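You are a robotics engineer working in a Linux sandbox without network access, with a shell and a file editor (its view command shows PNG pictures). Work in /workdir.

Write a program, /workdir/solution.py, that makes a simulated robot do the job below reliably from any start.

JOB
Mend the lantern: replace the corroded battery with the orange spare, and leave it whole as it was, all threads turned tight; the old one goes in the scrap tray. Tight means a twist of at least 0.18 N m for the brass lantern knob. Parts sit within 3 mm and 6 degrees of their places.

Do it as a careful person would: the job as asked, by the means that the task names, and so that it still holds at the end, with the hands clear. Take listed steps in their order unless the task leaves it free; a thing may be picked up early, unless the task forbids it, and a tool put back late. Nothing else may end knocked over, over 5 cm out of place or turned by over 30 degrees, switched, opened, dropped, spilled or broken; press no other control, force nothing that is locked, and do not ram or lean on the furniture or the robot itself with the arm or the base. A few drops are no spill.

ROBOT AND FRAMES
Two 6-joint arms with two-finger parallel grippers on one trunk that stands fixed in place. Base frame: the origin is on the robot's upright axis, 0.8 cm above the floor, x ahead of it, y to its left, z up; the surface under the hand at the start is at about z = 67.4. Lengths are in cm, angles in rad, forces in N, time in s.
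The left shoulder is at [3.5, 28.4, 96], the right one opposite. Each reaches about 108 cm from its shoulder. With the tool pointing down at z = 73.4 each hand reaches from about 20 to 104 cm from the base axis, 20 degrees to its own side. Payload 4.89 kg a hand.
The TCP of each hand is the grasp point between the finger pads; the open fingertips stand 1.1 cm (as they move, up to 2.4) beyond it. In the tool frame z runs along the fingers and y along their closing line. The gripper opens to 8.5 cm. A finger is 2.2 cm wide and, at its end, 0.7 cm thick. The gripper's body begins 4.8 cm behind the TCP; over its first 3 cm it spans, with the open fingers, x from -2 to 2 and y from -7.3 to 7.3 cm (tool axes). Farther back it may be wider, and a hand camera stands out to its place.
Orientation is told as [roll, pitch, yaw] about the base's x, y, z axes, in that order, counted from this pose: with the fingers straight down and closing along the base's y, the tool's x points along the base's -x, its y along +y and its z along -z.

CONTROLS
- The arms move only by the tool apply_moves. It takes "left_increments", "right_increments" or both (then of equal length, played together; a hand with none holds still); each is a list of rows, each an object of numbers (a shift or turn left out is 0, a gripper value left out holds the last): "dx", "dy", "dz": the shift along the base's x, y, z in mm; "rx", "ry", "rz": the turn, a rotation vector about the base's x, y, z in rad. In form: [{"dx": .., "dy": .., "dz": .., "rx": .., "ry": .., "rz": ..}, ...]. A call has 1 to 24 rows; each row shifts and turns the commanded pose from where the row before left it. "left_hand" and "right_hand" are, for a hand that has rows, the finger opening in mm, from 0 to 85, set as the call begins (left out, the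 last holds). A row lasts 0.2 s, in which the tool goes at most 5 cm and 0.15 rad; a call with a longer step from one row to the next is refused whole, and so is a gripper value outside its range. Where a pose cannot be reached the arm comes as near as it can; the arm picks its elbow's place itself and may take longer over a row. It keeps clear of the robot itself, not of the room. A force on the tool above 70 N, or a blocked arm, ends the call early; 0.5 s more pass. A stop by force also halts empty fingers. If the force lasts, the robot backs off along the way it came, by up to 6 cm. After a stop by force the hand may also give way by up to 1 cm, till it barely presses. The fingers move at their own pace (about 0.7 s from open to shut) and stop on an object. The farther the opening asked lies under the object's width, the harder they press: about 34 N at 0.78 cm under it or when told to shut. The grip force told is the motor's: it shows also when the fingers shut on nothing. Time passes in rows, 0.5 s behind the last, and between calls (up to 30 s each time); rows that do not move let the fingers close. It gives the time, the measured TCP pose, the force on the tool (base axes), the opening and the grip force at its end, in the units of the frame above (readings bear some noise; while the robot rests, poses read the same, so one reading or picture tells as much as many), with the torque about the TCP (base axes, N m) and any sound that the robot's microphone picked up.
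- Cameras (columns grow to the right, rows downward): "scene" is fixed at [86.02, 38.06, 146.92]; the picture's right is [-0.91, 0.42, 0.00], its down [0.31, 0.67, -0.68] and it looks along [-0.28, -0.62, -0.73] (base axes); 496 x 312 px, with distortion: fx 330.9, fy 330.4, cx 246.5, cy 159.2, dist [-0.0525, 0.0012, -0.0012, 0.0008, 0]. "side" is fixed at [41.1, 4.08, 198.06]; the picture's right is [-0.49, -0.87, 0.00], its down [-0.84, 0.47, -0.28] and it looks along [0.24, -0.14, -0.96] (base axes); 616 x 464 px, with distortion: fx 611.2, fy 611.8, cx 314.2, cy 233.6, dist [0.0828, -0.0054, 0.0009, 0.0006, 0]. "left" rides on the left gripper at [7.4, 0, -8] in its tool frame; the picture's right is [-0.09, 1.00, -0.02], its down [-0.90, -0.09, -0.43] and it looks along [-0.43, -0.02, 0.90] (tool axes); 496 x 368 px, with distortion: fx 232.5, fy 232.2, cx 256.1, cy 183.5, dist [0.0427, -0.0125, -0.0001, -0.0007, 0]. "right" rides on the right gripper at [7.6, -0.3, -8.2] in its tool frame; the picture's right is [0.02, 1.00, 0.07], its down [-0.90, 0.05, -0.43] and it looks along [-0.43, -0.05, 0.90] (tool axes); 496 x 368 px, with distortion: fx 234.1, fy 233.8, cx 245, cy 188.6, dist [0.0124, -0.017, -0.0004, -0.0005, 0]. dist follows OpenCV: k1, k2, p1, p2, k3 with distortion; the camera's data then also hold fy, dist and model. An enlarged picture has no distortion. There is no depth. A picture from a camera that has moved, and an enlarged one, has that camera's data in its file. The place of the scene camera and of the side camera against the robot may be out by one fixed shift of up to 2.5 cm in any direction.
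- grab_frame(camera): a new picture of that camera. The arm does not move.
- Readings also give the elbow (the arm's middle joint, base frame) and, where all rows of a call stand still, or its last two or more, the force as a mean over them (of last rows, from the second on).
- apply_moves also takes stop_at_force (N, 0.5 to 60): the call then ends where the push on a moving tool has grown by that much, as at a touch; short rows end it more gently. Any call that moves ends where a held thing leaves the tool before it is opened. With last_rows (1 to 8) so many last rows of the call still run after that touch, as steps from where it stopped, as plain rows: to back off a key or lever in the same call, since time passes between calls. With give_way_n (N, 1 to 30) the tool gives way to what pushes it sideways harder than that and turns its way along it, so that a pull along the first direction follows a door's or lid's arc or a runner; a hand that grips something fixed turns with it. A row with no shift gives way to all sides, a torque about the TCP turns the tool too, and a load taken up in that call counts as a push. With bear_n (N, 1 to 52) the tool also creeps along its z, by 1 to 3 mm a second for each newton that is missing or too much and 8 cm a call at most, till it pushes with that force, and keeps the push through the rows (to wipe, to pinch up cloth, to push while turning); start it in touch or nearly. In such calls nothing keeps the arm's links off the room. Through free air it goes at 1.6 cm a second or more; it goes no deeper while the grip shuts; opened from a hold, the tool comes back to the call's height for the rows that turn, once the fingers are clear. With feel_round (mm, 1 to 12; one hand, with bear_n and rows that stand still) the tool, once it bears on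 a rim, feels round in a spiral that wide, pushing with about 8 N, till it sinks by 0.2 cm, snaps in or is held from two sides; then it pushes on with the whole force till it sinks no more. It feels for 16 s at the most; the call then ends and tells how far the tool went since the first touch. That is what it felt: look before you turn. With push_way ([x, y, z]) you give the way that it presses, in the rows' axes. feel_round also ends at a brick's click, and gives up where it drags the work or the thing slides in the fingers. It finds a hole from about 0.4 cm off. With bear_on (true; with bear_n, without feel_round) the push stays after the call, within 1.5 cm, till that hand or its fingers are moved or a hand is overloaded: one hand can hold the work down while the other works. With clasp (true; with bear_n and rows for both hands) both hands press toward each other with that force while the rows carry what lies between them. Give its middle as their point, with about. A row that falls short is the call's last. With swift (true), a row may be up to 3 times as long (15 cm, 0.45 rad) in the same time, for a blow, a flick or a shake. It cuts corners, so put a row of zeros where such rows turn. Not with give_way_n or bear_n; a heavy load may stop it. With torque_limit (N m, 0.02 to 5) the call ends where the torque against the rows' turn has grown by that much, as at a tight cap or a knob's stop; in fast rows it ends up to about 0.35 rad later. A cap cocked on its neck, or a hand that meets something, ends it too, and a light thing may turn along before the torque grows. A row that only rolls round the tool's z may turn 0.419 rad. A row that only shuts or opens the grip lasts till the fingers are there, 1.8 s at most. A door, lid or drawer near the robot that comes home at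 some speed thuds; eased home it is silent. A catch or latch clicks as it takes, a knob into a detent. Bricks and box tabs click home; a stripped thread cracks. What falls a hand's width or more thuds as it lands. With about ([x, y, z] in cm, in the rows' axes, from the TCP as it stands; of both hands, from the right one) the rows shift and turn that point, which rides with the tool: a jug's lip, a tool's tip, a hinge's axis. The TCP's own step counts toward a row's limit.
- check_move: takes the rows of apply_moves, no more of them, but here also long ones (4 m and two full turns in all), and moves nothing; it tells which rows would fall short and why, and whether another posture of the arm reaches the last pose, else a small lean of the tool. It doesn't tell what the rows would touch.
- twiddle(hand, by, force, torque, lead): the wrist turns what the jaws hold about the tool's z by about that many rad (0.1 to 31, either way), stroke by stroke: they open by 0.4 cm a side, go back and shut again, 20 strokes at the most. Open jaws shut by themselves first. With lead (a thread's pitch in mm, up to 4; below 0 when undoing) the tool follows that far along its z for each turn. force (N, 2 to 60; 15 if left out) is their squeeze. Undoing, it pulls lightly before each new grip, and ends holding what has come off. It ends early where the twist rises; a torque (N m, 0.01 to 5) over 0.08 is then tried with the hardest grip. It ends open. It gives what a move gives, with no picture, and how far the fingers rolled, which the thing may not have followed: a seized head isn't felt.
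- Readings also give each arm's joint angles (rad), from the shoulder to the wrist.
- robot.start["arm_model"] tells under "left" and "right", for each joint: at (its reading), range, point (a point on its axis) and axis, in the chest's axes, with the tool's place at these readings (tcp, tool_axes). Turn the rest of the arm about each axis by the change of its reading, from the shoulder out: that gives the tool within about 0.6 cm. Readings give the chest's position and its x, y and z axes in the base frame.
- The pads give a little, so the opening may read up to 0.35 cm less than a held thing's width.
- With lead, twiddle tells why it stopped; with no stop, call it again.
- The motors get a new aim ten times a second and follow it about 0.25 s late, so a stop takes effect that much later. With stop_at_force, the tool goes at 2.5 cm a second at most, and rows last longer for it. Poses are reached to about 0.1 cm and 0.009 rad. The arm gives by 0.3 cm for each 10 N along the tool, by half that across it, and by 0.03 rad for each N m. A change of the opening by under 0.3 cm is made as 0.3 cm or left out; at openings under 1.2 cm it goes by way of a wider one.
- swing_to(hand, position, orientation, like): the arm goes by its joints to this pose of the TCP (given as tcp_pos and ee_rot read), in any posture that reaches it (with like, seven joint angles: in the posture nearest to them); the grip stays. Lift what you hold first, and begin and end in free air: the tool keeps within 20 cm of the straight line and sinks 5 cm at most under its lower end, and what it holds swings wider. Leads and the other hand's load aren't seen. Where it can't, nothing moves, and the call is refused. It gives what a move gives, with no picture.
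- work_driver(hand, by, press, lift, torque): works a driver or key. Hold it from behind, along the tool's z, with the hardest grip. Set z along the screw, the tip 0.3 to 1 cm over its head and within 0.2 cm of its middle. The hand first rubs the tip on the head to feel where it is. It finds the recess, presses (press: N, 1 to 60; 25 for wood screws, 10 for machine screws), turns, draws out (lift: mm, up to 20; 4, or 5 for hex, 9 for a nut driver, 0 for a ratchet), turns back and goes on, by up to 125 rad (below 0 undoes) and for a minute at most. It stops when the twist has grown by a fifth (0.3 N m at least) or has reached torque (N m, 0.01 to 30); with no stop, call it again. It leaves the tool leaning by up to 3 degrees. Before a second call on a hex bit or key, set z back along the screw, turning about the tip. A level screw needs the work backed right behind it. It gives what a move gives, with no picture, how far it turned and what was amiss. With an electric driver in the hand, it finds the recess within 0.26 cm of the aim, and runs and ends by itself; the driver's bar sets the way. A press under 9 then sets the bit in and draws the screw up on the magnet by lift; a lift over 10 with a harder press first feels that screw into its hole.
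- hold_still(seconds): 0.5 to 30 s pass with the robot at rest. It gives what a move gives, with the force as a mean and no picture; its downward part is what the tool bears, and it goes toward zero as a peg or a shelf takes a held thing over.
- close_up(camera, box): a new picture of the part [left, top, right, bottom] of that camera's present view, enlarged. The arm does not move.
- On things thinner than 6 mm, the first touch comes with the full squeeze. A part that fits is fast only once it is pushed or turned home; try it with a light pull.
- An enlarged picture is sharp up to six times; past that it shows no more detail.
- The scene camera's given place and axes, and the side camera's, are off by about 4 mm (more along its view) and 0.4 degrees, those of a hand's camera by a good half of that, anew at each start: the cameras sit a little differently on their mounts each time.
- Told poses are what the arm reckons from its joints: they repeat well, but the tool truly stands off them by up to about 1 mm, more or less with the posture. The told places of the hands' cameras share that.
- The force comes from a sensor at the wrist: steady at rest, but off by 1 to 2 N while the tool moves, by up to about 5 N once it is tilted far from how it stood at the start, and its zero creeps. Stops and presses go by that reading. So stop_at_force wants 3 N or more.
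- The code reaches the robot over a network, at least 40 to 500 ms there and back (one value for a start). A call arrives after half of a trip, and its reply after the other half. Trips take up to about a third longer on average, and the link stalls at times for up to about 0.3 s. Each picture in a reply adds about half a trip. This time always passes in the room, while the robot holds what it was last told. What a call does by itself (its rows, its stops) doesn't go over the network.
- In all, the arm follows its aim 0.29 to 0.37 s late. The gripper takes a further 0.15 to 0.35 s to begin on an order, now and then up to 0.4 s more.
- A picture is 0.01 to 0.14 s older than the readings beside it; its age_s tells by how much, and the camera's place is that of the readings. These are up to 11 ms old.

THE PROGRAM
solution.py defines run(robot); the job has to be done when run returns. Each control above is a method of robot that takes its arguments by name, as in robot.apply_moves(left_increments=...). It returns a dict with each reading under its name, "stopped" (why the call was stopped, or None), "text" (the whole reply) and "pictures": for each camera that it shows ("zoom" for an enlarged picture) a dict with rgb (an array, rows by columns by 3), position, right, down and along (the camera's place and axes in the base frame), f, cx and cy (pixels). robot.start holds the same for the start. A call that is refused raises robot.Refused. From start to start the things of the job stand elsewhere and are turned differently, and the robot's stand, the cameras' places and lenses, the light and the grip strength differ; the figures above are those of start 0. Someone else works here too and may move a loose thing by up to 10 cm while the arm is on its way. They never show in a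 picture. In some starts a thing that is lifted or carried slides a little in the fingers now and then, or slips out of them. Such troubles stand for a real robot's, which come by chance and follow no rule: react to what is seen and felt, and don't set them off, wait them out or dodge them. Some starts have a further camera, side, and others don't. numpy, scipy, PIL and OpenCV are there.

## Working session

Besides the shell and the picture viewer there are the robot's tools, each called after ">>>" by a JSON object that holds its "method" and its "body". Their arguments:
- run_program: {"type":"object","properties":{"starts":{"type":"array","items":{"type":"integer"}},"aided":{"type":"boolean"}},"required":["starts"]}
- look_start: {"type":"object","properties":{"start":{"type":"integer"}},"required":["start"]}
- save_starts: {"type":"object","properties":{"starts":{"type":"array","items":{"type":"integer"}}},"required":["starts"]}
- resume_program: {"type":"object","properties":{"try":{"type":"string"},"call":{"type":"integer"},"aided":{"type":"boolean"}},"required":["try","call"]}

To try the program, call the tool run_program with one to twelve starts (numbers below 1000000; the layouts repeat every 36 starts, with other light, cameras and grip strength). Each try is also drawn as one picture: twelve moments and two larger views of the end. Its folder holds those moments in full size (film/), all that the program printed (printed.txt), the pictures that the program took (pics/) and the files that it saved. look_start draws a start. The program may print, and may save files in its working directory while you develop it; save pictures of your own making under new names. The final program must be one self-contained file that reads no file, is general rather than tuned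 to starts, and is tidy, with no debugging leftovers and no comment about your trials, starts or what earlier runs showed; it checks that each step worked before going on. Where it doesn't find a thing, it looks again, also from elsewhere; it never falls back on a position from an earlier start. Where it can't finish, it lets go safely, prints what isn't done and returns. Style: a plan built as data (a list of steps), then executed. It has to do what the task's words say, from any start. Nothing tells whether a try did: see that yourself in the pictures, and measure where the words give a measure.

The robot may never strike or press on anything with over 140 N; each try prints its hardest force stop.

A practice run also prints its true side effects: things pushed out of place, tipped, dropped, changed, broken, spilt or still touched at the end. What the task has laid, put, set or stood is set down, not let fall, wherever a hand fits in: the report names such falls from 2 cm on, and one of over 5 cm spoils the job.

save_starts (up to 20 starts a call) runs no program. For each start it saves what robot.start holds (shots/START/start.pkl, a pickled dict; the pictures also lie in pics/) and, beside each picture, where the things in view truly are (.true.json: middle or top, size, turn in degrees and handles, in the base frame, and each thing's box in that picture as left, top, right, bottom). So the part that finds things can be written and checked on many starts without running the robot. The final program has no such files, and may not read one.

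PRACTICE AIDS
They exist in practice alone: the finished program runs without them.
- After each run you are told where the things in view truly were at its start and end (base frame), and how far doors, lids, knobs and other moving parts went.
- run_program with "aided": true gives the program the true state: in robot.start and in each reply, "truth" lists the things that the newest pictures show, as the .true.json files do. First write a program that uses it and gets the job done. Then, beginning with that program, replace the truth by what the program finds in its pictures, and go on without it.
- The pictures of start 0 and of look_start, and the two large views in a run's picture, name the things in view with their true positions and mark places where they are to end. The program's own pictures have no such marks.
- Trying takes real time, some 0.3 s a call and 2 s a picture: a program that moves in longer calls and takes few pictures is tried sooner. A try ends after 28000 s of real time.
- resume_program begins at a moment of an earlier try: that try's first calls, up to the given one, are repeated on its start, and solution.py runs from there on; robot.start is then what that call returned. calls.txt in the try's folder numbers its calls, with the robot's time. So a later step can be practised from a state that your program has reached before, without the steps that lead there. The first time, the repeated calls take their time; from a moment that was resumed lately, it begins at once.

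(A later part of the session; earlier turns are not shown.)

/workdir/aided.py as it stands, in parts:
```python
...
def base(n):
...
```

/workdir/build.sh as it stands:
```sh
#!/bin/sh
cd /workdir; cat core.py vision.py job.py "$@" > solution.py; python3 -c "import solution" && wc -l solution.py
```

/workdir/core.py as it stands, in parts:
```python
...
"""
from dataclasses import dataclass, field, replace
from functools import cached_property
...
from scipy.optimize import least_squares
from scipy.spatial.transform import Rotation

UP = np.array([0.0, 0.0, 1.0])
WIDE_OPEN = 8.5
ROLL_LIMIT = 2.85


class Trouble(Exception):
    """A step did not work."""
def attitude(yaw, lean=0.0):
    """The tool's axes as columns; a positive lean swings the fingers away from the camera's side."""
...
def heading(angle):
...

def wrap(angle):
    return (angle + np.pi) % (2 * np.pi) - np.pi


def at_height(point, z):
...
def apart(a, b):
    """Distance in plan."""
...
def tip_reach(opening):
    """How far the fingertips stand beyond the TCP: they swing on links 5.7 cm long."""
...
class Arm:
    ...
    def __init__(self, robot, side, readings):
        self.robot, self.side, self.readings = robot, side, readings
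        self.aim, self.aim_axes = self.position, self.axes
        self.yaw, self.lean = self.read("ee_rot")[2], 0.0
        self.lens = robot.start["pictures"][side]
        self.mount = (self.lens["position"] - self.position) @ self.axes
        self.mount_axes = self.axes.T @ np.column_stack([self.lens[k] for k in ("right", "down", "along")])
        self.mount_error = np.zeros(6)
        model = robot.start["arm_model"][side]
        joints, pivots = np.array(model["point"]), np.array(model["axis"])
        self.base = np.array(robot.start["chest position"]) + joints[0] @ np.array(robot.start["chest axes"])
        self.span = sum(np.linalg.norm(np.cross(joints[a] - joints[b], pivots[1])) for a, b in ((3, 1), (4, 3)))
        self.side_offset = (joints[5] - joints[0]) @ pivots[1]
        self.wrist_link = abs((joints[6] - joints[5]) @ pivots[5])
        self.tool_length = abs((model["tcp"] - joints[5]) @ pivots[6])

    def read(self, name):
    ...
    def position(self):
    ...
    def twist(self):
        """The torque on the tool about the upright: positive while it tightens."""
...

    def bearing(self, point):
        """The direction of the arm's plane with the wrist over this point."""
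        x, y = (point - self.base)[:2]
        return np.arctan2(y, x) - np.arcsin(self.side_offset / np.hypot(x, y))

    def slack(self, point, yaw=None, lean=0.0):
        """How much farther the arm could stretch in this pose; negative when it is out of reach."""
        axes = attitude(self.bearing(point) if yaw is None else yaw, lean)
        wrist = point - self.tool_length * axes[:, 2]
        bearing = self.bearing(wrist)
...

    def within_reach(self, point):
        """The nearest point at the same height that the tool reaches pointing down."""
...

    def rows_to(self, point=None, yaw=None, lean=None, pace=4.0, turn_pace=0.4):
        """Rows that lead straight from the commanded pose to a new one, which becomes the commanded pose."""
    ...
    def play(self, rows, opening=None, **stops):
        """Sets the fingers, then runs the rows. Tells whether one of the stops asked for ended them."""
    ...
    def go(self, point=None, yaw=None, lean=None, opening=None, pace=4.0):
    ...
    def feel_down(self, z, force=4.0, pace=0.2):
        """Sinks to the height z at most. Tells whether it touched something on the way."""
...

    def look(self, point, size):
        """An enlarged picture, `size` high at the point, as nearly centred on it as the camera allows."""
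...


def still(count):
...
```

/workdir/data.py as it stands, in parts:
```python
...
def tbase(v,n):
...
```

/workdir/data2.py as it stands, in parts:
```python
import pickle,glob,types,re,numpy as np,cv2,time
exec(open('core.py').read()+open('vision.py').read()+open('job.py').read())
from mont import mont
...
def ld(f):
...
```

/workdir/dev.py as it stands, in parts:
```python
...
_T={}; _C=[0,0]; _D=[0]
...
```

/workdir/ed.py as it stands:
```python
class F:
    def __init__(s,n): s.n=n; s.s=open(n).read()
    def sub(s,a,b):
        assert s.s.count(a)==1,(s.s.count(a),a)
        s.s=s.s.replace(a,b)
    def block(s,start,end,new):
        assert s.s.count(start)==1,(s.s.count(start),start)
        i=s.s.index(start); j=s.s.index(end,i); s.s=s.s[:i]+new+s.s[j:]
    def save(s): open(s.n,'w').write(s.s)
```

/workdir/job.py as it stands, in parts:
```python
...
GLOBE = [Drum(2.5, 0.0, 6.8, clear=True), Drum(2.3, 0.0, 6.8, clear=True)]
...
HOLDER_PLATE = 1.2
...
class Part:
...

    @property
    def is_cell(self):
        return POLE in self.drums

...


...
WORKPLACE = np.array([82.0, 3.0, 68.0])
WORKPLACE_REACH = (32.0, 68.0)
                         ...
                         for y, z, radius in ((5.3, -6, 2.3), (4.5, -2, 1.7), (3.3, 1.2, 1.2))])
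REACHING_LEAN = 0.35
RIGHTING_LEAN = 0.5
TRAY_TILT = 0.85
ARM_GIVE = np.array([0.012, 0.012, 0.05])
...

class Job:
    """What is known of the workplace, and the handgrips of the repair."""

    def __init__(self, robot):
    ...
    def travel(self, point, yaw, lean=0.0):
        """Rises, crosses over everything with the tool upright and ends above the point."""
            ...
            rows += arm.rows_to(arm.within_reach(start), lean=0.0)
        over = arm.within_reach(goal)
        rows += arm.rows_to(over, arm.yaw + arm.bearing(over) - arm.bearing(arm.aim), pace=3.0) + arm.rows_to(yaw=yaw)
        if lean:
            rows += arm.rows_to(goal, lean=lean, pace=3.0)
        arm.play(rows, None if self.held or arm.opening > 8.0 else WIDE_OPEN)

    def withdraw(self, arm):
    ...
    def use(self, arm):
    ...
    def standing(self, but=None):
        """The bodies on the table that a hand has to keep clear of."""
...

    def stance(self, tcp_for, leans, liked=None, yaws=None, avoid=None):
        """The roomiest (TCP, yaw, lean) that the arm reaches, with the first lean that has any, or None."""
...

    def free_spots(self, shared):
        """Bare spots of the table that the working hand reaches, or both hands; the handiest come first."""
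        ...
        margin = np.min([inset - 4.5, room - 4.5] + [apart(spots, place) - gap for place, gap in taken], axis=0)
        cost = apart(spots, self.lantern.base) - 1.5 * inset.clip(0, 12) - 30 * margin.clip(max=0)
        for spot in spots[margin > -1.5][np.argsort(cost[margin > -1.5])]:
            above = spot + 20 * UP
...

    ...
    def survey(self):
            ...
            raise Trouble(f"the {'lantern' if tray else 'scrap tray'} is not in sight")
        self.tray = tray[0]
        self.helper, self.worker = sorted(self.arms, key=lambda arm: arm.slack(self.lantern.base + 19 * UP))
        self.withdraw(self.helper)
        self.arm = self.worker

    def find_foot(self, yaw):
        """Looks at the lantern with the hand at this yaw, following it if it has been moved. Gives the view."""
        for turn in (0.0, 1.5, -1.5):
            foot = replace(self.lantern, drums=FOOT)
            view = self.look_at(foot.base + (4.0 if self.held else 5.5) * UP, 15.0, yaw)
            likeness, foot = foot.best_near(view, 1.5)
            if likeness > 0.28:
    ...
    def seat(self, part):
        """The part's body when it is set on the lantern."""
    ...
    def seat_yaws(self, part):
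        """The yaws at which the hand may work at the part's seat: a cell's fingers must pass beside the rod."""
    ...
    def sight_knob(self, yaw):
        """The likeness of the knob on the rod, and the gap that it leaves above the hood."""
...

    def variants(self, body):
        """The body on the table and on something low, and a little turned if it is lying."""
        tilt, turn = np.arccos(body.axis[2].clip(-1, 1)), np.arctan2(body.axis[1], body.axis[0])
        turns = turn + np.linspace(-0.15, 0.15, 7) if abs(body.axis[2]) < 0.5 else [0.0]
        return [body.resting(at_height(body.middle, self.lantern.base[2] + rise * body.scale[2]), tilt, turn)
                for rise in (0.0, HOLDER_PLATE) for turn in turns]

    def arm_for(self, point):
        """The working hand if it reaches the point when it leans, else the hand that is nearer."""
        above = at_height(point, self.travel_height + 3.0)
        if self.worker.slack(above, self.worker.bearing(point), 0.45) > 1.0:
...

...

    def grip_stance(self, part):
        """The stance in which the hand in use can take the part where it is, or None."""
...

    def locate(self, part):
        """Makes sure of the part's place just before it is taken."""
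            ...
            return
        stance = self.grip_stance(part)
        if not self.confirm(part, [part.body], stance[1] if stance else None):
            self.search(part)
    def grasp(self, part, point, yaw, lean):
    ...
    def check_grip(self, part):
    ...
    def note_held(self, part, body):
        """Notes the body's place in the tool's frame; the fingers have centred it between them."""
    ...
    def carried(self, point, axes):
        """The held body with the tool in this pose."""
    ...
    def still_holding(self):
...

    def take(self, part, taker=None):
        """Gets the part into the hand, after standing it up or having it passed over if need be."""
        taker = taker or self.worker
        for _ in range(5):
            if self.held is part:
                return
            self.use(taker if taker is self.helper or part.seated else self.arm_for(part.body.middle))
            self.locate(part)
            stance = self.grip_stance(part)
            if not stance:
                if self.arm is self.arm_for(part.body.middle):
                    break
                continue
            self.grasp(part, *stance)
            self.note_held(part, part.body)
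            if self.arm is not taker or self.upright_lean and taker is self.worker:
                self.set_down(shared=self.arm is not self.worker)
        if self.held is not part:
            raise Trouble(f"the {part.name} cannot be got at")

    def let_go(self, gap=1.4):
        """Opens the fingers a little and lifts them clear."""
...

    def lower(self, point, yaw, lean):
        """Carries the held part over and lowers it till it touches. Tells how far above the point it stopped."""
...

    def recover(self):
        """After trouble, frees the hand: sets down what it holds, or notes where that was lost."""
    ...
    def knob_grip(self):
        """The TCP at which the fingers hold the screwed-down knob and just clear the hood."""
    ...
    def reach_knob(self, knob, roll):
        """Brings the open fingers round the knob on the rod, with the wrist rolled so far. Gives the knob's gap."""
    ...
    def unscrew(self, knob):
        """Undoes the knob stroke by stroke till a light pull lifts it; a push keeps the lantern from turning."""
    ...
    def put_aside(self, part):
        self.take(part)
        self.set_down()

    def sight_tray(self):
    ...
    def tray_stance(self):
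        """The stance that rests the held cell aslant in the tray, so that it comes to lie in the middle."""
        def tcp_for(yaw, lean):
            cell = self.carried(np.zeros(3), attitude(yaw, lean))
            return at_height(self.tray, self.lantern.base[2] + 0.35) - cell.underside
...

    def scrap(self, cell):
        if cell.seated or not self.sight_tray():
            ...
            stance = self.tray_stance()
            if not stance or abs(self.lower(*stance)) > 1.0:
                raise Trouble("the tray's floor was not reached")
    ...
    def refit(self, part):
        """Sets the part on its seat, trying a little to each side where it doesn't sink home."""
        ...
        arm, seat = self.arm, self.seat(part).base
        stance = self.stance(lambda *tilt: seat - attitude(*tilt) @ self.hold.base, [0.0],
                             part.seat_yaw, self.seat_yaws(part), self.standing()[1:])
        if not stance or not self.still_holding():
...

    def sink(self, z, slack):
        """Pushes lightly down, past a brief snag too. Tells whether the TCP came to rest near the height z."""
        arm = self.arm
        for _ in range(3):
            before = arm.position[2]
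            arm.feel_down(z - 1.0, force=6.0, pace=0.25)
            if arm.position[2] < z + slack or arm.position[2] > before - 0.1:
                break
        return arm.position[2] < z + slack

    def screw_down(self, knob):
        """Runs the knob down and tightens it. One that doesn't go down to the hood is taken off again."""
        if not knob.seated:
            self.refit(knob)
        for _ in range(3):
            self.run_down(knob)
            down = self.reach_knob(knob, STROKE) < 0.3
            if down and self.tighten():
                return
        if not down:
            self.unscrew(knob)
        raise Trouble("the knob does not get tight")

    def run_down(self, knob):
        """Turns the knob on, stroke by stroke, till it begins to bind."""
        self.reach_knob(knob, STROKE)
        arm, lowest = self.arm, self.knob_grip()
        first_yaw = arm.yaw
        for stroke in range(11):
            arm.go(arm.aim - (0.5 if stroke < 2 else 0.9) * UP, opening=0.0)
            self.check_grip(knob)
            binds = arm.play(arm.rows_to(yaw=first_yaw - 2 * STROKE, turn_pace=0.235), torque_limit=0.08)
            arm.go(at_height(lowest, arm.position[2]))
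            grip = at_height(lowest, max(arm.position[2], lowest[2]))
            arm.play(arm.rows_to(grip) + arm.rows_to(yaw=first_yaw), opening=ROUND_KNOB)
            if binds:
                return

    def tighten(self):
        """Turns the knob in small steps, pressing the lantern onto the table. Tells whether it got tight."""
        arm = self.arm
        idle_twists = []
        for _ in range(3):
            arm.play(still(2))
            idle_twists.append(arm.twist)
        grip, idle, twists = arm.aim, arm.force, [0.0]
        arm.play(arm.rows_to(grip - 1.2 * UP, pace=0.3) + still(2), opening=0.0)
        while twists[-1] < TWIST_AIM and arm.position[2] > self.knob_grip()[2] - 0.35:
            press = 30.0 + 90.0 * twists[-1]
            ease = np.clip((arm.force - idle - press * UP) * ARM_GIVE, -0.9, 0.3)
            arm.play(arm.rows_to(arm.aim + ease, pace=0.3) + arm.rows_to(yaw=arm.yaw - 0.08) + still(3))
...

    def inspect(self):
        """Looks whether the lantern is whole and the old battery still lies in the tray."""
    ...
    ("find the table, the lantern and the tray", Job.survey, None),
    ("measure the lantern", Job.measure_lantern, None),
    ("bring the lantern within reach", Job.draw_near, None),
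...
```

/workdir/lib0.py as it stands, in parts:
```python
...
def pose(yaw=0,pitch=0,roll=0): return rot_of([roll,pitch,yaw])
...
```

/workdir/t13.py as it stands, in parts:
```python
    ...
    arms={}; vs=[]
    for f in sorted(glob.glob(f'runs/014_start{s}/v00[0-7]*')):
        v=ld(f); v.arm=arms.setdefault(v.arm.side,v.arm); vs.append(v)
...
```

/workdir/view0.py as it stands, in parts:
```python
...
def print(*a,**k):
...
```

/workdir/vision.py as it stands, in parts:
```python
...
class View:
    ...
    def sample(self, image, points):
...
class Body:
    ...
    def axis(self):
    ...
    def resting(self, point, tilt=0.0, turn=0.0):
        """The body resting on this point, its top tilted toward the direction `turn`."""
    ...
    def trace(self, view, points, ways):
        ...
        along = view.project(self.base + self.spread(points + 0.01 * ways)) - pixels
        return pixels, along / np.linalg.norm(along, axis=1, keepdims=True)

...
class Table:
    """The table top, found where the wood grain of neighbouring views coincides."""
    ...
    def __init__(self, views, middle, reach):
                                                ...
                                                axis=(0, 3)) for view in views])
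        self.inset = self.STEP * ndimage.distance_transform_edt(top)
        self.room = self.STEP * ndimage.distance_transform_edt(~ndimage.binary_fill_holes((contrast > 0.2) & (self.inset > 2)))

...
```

View /workdir/runs/015_start15/film.png

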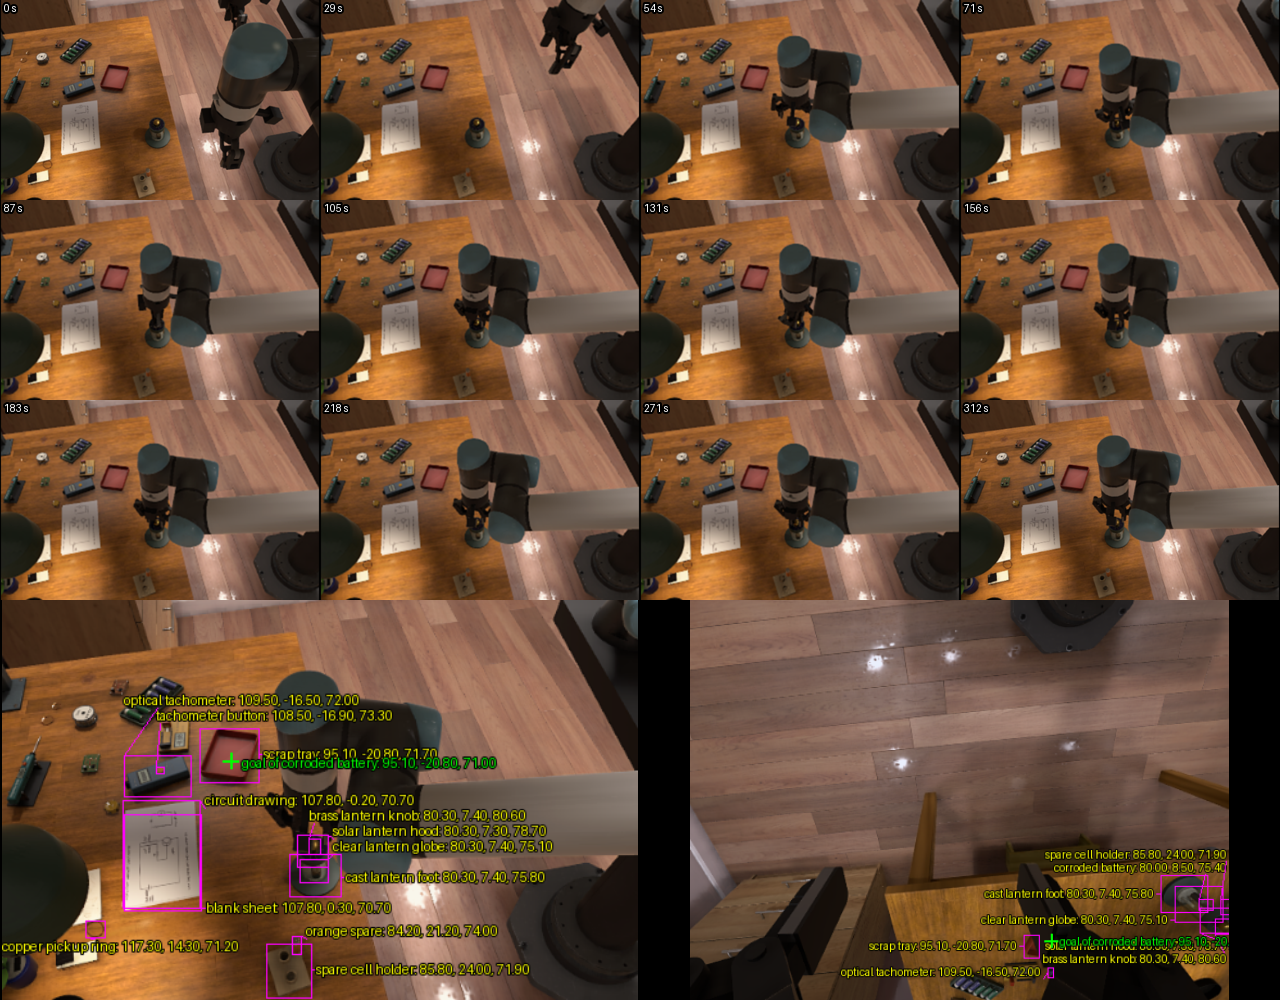

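```bash
cd /workdir && cp job.py job_v1.py && cp core.py core_v1.py && cp vision.py vision_v1.py && python3 - <<'E'
from ed import F
c=F('core.py')
c.sub('''from scipy.spatial.transform import Rotation
''','''from scipy.spatial.transform import Rotation
from scipy.stats import theilslopes
''')
c.sub('''ROLL_LIMIT = 2.85
''','''ROLL_LIMIT = 2.9
HAND_BALLS = np.array([(7.5, 0, -8.5, 3.0), (0, 0, -12, 4.5), (0, 0, -20, 5.5), (0, 0, -28, 7.5)]
                      + [(0, side * y, z, radius) for side in (-1, 1)
                         for y, z, radius in ((5.3, -6, 2.3), (4.5, -2, 1.7), (3.3, 1.2, 1.2))])
''')
c.sub('''        self.mount_error = np.zeros(6)
''','''        self.mount_error = np.zeros(6)
        self.fence_normal, self.fence = heading(0.0), np.inf
''')
c.block('    def slack(self','    def within_reach','''    def posture(self, point, yaw, lean):
        """The tool's roll in this pose, and the places of the wrist, of its bend and of the forearm's end."""
        axes = attitude(yaw, lean)
        wrist = point - self.tool_length * axes[:, 2]
        bearing = self.bearing(wrist)
        across = heading(bearing + np.pi / 2)
        link = unit(np.cross(axes[:, 2], across))
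        roll = yaw - bearing + wrap(np.arctan2(-link @ axes[:, 1], -link @ axes[:, 0]) - yaw + bearing)
        bend = wrist - self.wrist_link * link
        return roll, wrist, bend, bend - self.side_offset * across

    def slack(self, point, yaw=None, lean=0.0):
        """How much farther out the wrist could go in this pose; negative when out of reach or past the fence."""
        roll, wrist, _, forearm = self.posture(point, self.bearing(point) if yaw is None else yaw, lean)
        if abs(roll) > ROLL_LIMIT:
            return -np.inf
        return min(self.span - np.linalg.norm(forearm - self.base), self.fence - wrist @ self.fence_normal)

    def clearance(self, body, point, yaw, lean):
        """The gap between the body and the hand, wrist and forearm in this pose."""
        _, _, bend, forearm = self.posture(point, yaw, lean)
        balls = np.vstack([point + HAND_BALLS[:, :3] @ attitude(yaw, lean).T,
                           bend + np.outer([-0.2, 0.3, 0.8, 1.3], forearm - bend),
                           forearm + np.outer([7.0, 14.0, 21.0], unit(self.base - forearm))])
        beside = (apart(balls, body.middle) - min(body.radius, 3.0)).clip(0)
        above = (balls[:, 2] - body.base[2] - body.height).clip(0)
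        return np.min(np.hypot(beside, above) - np.r_[HAND_BALLS[:, 3], np.full(7, 7.0)])

''')
c.sub('''def wrap(angle):''','''def unit(vector):
    return vector / np.linalg.norm(vector, axis=-1, keepdims=True)


def wrap(angle):''')
c.sub("< 0.05:\n                return","< 0.06:\n                return")
c.save()

v=F('vision.py')
v.sub('''        return pixels, along / np.linalg.norm(along, axis=1, keepdims=True)''','''        return pixels, unit(along)''')
v.sub('''        self.inset = self.STEP * ndimage.distance_transform_edt(top)
''','''        nearest = top.argmax(axis=0)
        rim = (nearest > 0) & (top.sum(axis=0) > 20 / self.STEP)
        slope, x = theilslopes(self.grid[nearest[rim], 0, 0], self.grid[0, rim, 1], method="joint")[:2]
        self.inward = heading(-np.arctan(slope))
        self.front = x * self.inward[0]
        self.inset = self.STEP * ndimage.distance_transform_edt(top)
''')
v.save()
E
cat > t14.py <<'E'
from data2 import *
ims=[]
seen=set()
for d in sorted(glob.glob('runs/01[345]_start*')):
    s=int(d.split('start')[1])
    if s in seen: continue
    seen.add(s)
    arms={}; vs=[]
    for f in sorted(glob.glob(d+'/v00[0-7]*')):
        v=ld(f); v.arm=arms.setdefault(v.arm.side,v.arm); vs.append(v)
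    T=Table(vs,WORKPLACE,WORKPLACE_REACH)
    im=np.nan_to_num(np.nanmedian([v.sample(v.colours,T.grid) for v in vs],axis=0))[...,::-1]; im=np.clip(im/np.percentile(im,95),0,1)**.7*255
    dep=T.grid@T.inward-T.front
    im[abs(dep)<.2]=(0,255,0); im[abs(dep-22.5)<.2]=(0,0,255); im[(T.inset>0)&(T.inset<.3)]=(255,0,0)
    ims.append(cv2.putText(cv2.resize(im.astype(np.uint8),None,fx=.62,fy=.62,interpolation=cv2.INTER_AREA),str(s),(5,15),0,.5,(0,255,255)))
    print(s,*['%s %.1f'%(n,tbase(vs[-1],n)@T.inward-T.front) for n in('foot','spare','tray')])
while len(ims)%4: ims.append(0*ims[0])
cv2.imwrite('v/a.png',np.vstack([np.hstack(ims[i:i+4]) for i in range(0,len(ims),4)]))
E
python3 t14.py 2>&1 | grep -v Warn
```

```text
  im=np.nan_to_num(np.nanmedian([v.sample(v.colours,T.grid) for v in vs],axis=0))[...,::-1]; im=np.clip(im/np.percentile(im,95),0,1)**.7*255
0 foot 19.9 spare 9.9 tray 19.6
1 foot 16.7 spare 13.6 tray 18.1
2 foot 10.7 spare 16.7 tray 18.9
Traceback (most recent call last):
  File "/workdir/t14.py", line 16, in <module>
    print(s,*['%s %.1f'%(n,tbase(vs[-1],n)@T.inward-T.front) for n in('foot','spare','tray')])
                           ~~~~~^^^^^^^^^^
  File "/workdir/data.py", line 15, in tbase
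    t=v.truth[N[n]]; return np.array([t['centre'][0],t['centre'][1],t['foot_top_z'][0]])
      ~~~~~~~^^^^^^
KeyError: 'scrap tray'
```

View /workdir/v/a.png

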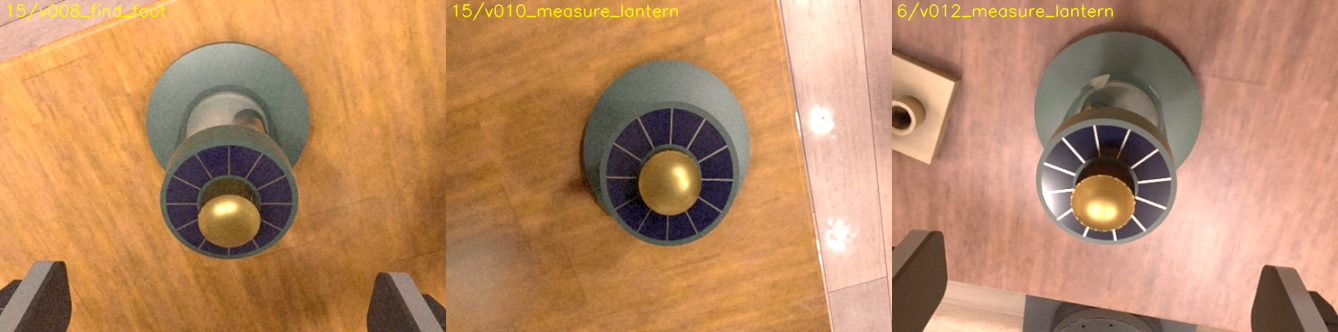

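```bash
cd /workdir && sed -i "s/for n in('foot','spare','tray')\]/for n in('foot','spare','tray') if N[n] in vs[-1].truth]/" t14.py && rm v/a.png && python3 -W ignore t14.py
```

```text
0 foot 19.9 spare 9.9 tray 19.6
1 foot 16.7 spare 13.6 tray 18.1
2 foot 10.7 spare 16.7 tray 18.9
4 foot 15.0 spare 15.1
14 foot 15.6 spare 16.5 tray 12.6
15 foot 9.0 spare 14.0
16 foot 12.2 spare 15.9
19 foot 23.1 spare 15.0 tray 19.5
3 foot 10.0 spare 11.7 tray 15.6
6 foot 15.4 spare 12.7 tray 14.5
7 foot 15.6 spare 15.6 tray 19.1
8 foot 17.4 spare 14.3 tray 18.6
9 foot 11.4 spare 16.9 tray 16.8
10 foot 16.2 spare 17.9
```

View /workdir/v/a.png

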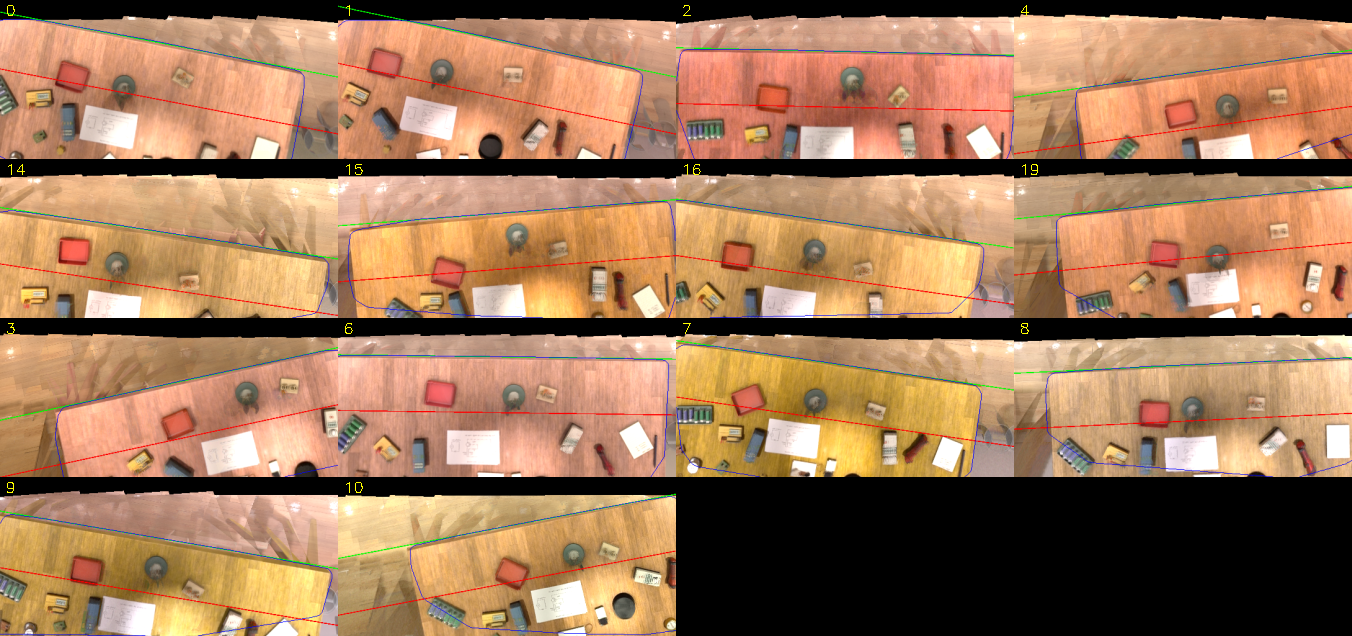

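```bash
cd /workdir && python3 - <<'E'
from ed import F
j=F('job.py')
j.block('HAND_BALLS = np.array','REACHING_LEAN = 0.35','''WORK_DEPTH = 22.5
''')
j.block('TRAY_TILT = 0.85','\n\nclass Job','''STEADYING_LEAN = 0.7
STEEPEST_LEAN = 1.2
SQUEEZE = 0.8
ROUND_KNOB = 3.3
STROKE = 2.78
TWIST_BINDING = 0.07
TWIST_ENOUGH = 0.22
TWIST_AIM = 0.3
''')
j.block('        over = arm.within_reach(goal)','        if lean:\n            rows += arm.rows_to(goal','''        over = arm.within_reach(goal)
        spare_roll = STROKE - 0.012 * apart(arm.aim, over)
        roll = np.clip(arm.yaw - arm.bearing(arm.aim), -spare_roll, spare_roll)
        rows += arm.rows_to(yaw=arm.bearing(arm.aim) + roll)
        rows += arm.rows_to(over, arm.bearing(over) + roll, pace=3.0) + arm.rows_to(yaw=yaw)
''')
j.s=j.s.replace('spare_roll','safe_roll')
j.block('    def stance(self','    def free_spots','''    def stance(self, arm, tcp_for, leans, avoid, liked=None, yaws=None):
        """The roomiest (TCP, yaw, lean) that the arm reaches, with the first lean that has any, or None."""
        bearing = arm.bearing(tcp_for(0.0, 0.0))
        liked = bearing if liked is None else liked
        yaws = liked + np.arange(-40, 41) * 0.14 if yaws is None else yaws
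        for lean in leans:
            options = []
            for yaw in yaws[abs(yaws - bearing) < STROKE + 0.02]:
                point = tcp_for(yaw, lean)
                above = at_height(point, self.travel_height + (0.0 if self.held else 2.5))
                room = min([2.0] + [arm.clearance(body, point, yaw, lean) for body in avoid])
                if room > -0.5 and min(arm.slack(point, yaw, lean), arm.slack(above, yaw, lean)) >= 0.4:
                    options.append((room - 0.3 * abs(yaw - liked), yaw))
            if options:
                yaw = max(options)[1]
                return tcp_for(yaw, lean), yaw, lean
        return None

''')
j.sub('''        cost = apart(spots, self.lantern.base) - 1.5 * inset.clip(0, 12) - 30 * margin.clip(max=0)
''','''        depth = spots @ self.table.inward - self.table.front
        cost = apart(spots, self.lantern.base) + 0.7 * depth - 2.2 * inset.clip(0, 12) - 30 * margin.clip(max=0)
''')
j.sub('''        self.tray = tray[0]
        self.helper, self.worker = sorted(self.arms, key=lambda arm: arm.slack(self.lantern.base + 19 * UP))
        self.withdraw(self.helper)
        self.arm = self.worker
''','''        self.tray = tray[0]

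    def share_out(self):
        """Gives the work to the nearer hand, and fences both wrists off from the tall things at the table's back."""
        self.helper, self.worker = sorted(self.arms, key=lambda arm: apart(arm.base, self.lantern.base))
        self.withdraw(self.helper)
        self.arm = self.worker
        for arm in self.arms:
            arm.fence_normal = self.table.inward
            arm.fence = max(self.table.front + WORK_DEPTH, self.lantern.base @ self.table.inward + 2.5)
''')
j.sub('''    ("measure the lantern", Job''','''    ("share out the work between the hands", Job.share_out, None),
    ("measure the lantern", Job''')
j.block('    def variants(self','    def arm_for','''    def variants(self, body):
        """The body on the table and on something low: a little turned if it is lying, else on either end."""
        if abs(body.axis[2]) < 0.5:
            tilts = [(np.pi / 2, np.arctan2(*body.axis[1::-1]) + turn) for turn in np.linspace(-0.15, 0.15, 7)]
        else:
            tilts = [(0.0, 0.0)] + [(np.pi, 0.0)] * (body.drums != GLOBE)
        return [body.resting(at_height(body.middle, self.lantern.base[2] + rise * body.scale[2]), *tilt)
                for rise in (0.0, HOLDER_PLATE) for tilt in tilts]

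''')
j.block('    def grip_stance(self','    def locate(self','''    def grip_stance(self, part, arm):
        """The stance in which the hand can take the part where it is, or None."""
        body, yaws = part.body, None
        leans = (0.0, 0.2) * (arm is self.worker) + (REACHING_LEAN, 0.5, 0.7)
        if part.seated:
            return self.stance(arm, part.grip_point, leans, self.standing()[1:], part.seat_yaw, self.seat_yaws(part))
        if body.axis[2] < -0.5:
            leans = [RIGHTING_LEAN]
        elif body.axis[2] < 0.5:
            bearing = arm.bearing(body.middle)
            yaws = bearing + np.clip([wrap(np.arctan2(*-body.axis[1::-1]) - bearing)], -2.72, 2.72)
            leans = [RIGHTING_LEAN, 0.0, -REACHING_LEAN, -0.7]
        return self.stance(arm, part.grip_point, leans, self.standing(but=part), part.rest_yaw, yaws)

''')
j.sub("        stance = self.grip_stance(part)\n        if not self.confirm","        stance = self.grip_stance(part, self.arm)\n        if not self.confirm")
j.block('    def take(self','    def let_go','''    def take(self, part, taker=None):
        """Gets the part into the hand, after standing it up or having it passed over if need be."""
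        taker = taker or self.worker
        for _ in range(7):
            if self.held is part:
                return
            first = taker if taker is self.helper or part.seated else self.arm_for(part.body.middle)
            self.use(max(self.arms, key=lambda arm: (bool(self.grip_stance(part, arm)), arm is first)))
            self.locate(part)
            stance = self.grip_stance(part, self.arm)
            if stance:
                self.grasp(part, *stance)
                self.note_held(part, part.body)
                if self.arm is not taker or self.upright_lean and taker is self.worker:
                    self.set_down()
            elif not any(self.grip_stance(part, arm) for arm in self.arms):
                break
        raise Trouble(f"the {part.name} cannot be got at")

''')
j.block('    def lower(self','    def recover(self','''    def sink(self, z, slack):
        """Pushes lightly down, past a brief snag too. Tells whether the TCP came to rest near the height z."""
        arm = self.arm
        for _ in range(4):
            before = arm.position[2]
            if not arm.feel_down(z - 1.2, force=5.5, pace=0.25):
                return False
            if arm.position[2] < z + slack or arm.position[2] > before - 0.1:
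                break
        if not self.still_holding():
            raise Trouble(f"the {self.held.name} has slipped out")
        return arm.position[2] < z + slack

    def lower(self, point, yaw, lean):
        """Carries the held part over and lowers it till it touches. Tells whether that was near the point."""
        self.travel(point, yaw, lean)
        self.arm.go(point + 3.0 * UP, pace=2.0)
        return self.sink(point[2], slack=1.2)

    def set_down(self, shared=False):
        """Stands the held part on a free spot. If it is held so that it can't stand, it is laid down to be retaken."""
        arm, part, lying = self.arm, self.held, abs(self.upright_lean) > STEEPEST_LEAN
        lean, shared = round(self.upright_lean + lying * np.pi / 2, 4), shared or arm is self.helper
        for spot in self.free_spots(shared):
            stance = self.stance(arm, self.resting_on(spot), [lean], self.standing())
            if stance:
                break
        else:
            raise Trouble(f"there is no room for the {part.name}")
        if not self.lower(*stance):
            self.bad_spots.append(spot)
            raise Trouble(f"the {part.name} did not meet the table")
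        body = self.carried(arm.position, arm.axes)
        part.body = body.resting(at_height(body.middle, spot[2]), lying * np.pi / 2, np.arctan2(*body.axis[1::-1]))
        part.rest_yaw = arm.yaw if not (lean or shared or lying) else None
        self.let_go()

''')
j.sub('''    @property
    def upright_lean(self):''','''    def resting_on(self, spot):
        """The TCP, as a function of yaw and lean, at which the held part rests on the spot."""
        return lambda yaw, lean: spot - self.carried(np.zeros(3), attitude(yaw, lean)).underside

    @property
    def upright_lean(self):''')
j.sub("            self.set_down(shared=self.arm is not self.worker)\n            return","            self.set_down()\n            return")
j.block('        def tcp_for(yaw, lean):\n            cell','    def scrap(self','''        arm, floor = self.arm, at_height(self.tray, self.lantern.base[2] + 0.35)
        outward = arm.bearing(floor) + np.copysign(STROKE - 0.05, arm.yaw - arm.bearing(floor))
        leans = [self.upright_lean - slant for slant in (0.85, 0.7, 0.55)]
        return self.stance(arm, self.resting_on(floor), leans, self.standing(), outward)

''')
j.sub("if not stance or abs(self.lower(*stance)) > 1.0:","if not stance or not self.lower(*stance):")
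j.sub('''        stance = self.stance(lambda *tilt: seat - attitude(*tilt) @ self.hold.base, [0.0],
                             part.seat_yaw, self.seat_yaws(part), self.standing()[1:])''','''        stance = self.stance(arm, lambda *tilt: seat - attitude(*tilt) @ self.hold.base, [0.0],
                             self.standing()[1:], part.seat_yaw, self.seat_yaws(part))''')
i=j.s.rindex('    def sink(self'); k=j.s.index('    def inspect(self')
j.s=j.s[:i]+'''    def screw_down(self, knob):
        """Runs the knob down and tightens it. One that doesn't go down to the hood is taken off again."""
        if not knob.seated:
            self.refit(knob)
        for _ in range(3):
            self.run_down(knob)
            down = self.sight_knob(self.arm.yaw)[1] < 0.3
            if down:
                with self.foot_held():
                    if self.tighten(knob):
                        return
        if not down:
            self.unscrew(knob)
        raise Trouble("the knob does not get tight")

    def run_down(self, knob):
        """Turns the knob on, stroke by stroke, till it begins to bind; a push keeps the lantern from turning."""
        self.reach_knob(knob, STROKE)
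        arm, lowest = self.arm, self.knob_grip()
        first_yaw = arm.yaw
        for _ in range(11):
            arm.go(arm.aim - 0.6 * UP, opening=0.0)
            self.check_grip(knob)
            binds = arm.play(arm.rows_to(yaw=first_yaw - 2 * STROKE, turn_pace=0.117), torque_limit=TWIST_BINDING)
            arm.go(at_height(lowest, arm.position[2]))
            grip = at_height(lowest, max(arm.position[2], lowest[2]))
            arm.play(arm.rows_to(grip) + arm.rows_to(yaw=first_yaw), opening=ROUND_KNOB)
            if binds:
                return

    @contextmanager
    def foot_held(self):
        """The helping hand presses the lantern's foot onto the table, with a finger on each side of the globe."""
        arm, lantern = self.helper, self.lantern
        yaw, opening = arm.bearing(lantern.base), 2 * self.seat(self.parts["globe"]).radius + 1.3
        contact = lantern.base + 1.1 * UP - 1.6 * heading(yaw)
        point = contact - attitude(yaw, STEADYING_LEAN) @ [1.1, 0.0, tip_reach(opening)]
        before = point + 6.0 * UP - 8.0 * heading(yaw)
        try:
            arm.go(before, yaw, STEADYING_LEAN, opening)
            if arm.play(arm.rows_to(point + 1.2 * UP, pace=0.5), stop_at_force=8.0):
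                raise Trouble("the helping hand met something on its way to the foot")
            if not arm.feel_down(point[2] - 1.0, force=6.0):
                raise Trouble("the helping hand did not feel the foot")
            arm.go(arm.aim - 1.0 * UP, pace=0.3)
            yield
        finally:
            arm.play(arm.rows_to(arm.aim + 2.0 * UP, pace=0.7) + arm.rows_to(before, pace=2.0))
            self.withdraw(arm)

    def tighten(self, knob):
        """Turns the knob on in small steps, reading the twist at rest after each. Tells whether it got tight."""
        self.reach_knob(knob, STROKE)
        arm, idle, twists = self.arm, self.arm.resting_twist(4), []
        arm.grip(0.0)
        self.check_grip(knob)
        while len(twists) < 15 and max(twists, default=0.0) < TWIST_AIM:
            arm.go(yaw=arm.yaw - 0.11)
            twists.append(arm.resting_twist(2) - idle)
        self.let_go()
        return max(twists) > TWIST_ENOUGH

'''+j.s[k:]
j.save()
c=F('core.py')
c.sub('from dataclasses','from contextlib import contextmanager\nfrom dataclasses')
c.block('    @property\n    def twist(self)','    def bearing(self','')
c.sub('''    def look(self, point, size):''','''    def resting_twist(self, count):
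        """The mean of so many readings of the torque about the upright: positive while the tool tightens."""
        total = 0.0
        for _ in range(count):
            self.play(still(3))
            total += self.read("wrist_torque")[2]
        return total / count

    def look(self, point, size):''')
c.save()
E
cat > exp2.py <<'E'

def _rel():
    k,f,h=(_T[n] for n in('brass lantern knob','cast lantern foot','solar lantern hood'))
    return k['yaw'],f['yaw'],h['yaw'],k['foot_top_z'][0]-h['foot_top_z'][1]
def experiment(job,knob):
    arm=job.arm
    def row(tag,idle,t0):
        with open('exp.txt','a') as f: builtins.print(tag,*np.round([arm.yaw,arm.read('ee_rot')[2],*(arm.force-idle),arm.read('wrist_torque')[2]-t0,arm.opening,arm.position[2]-job.knob_grip()[2],arm.aim[2]-job.knob_grip()[2],*_rel(),*job.helper.force],3),file=f)
    def turn(tag,step,count,stop,roll):
        job.reach_knob(knob,roll)
        t0=arm.resting_twist(4); idle=arm.force
        arm.grip(0.0); row(tag,idle,t0)
        for i in range(count):
            arm.go(yaw=arm.yaw+step); row(tag,idle,t0)
            t=arm.resting_twist(1)-t0; row(tag,idle,t0)
            if t>stop: break
        for _ in range(4): arm.play(still(3)); row(tag+'h',idle,t0)
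        job.let_go(); row(tag+'o',idle,t0)
    job.run_down(knob)
    job.sight_knob(arm.yaw)
    with job.foot_held():
        turn('A',-0.11,15,0.3,STROKE)
        turn('U',0.11,9,9,STROKE-1.0)
        turn('B',-0.11,17,0.9,STROKE)
        turn('C',-0.11,10,0.9,STROKE)
PLAN=PLAN[:5]+[('exp',experiment,'knob'),PLAN[-1]]
TRIES=1
E
./build.sh dev.py exp2.py
```

```text
1427 solution.py
```

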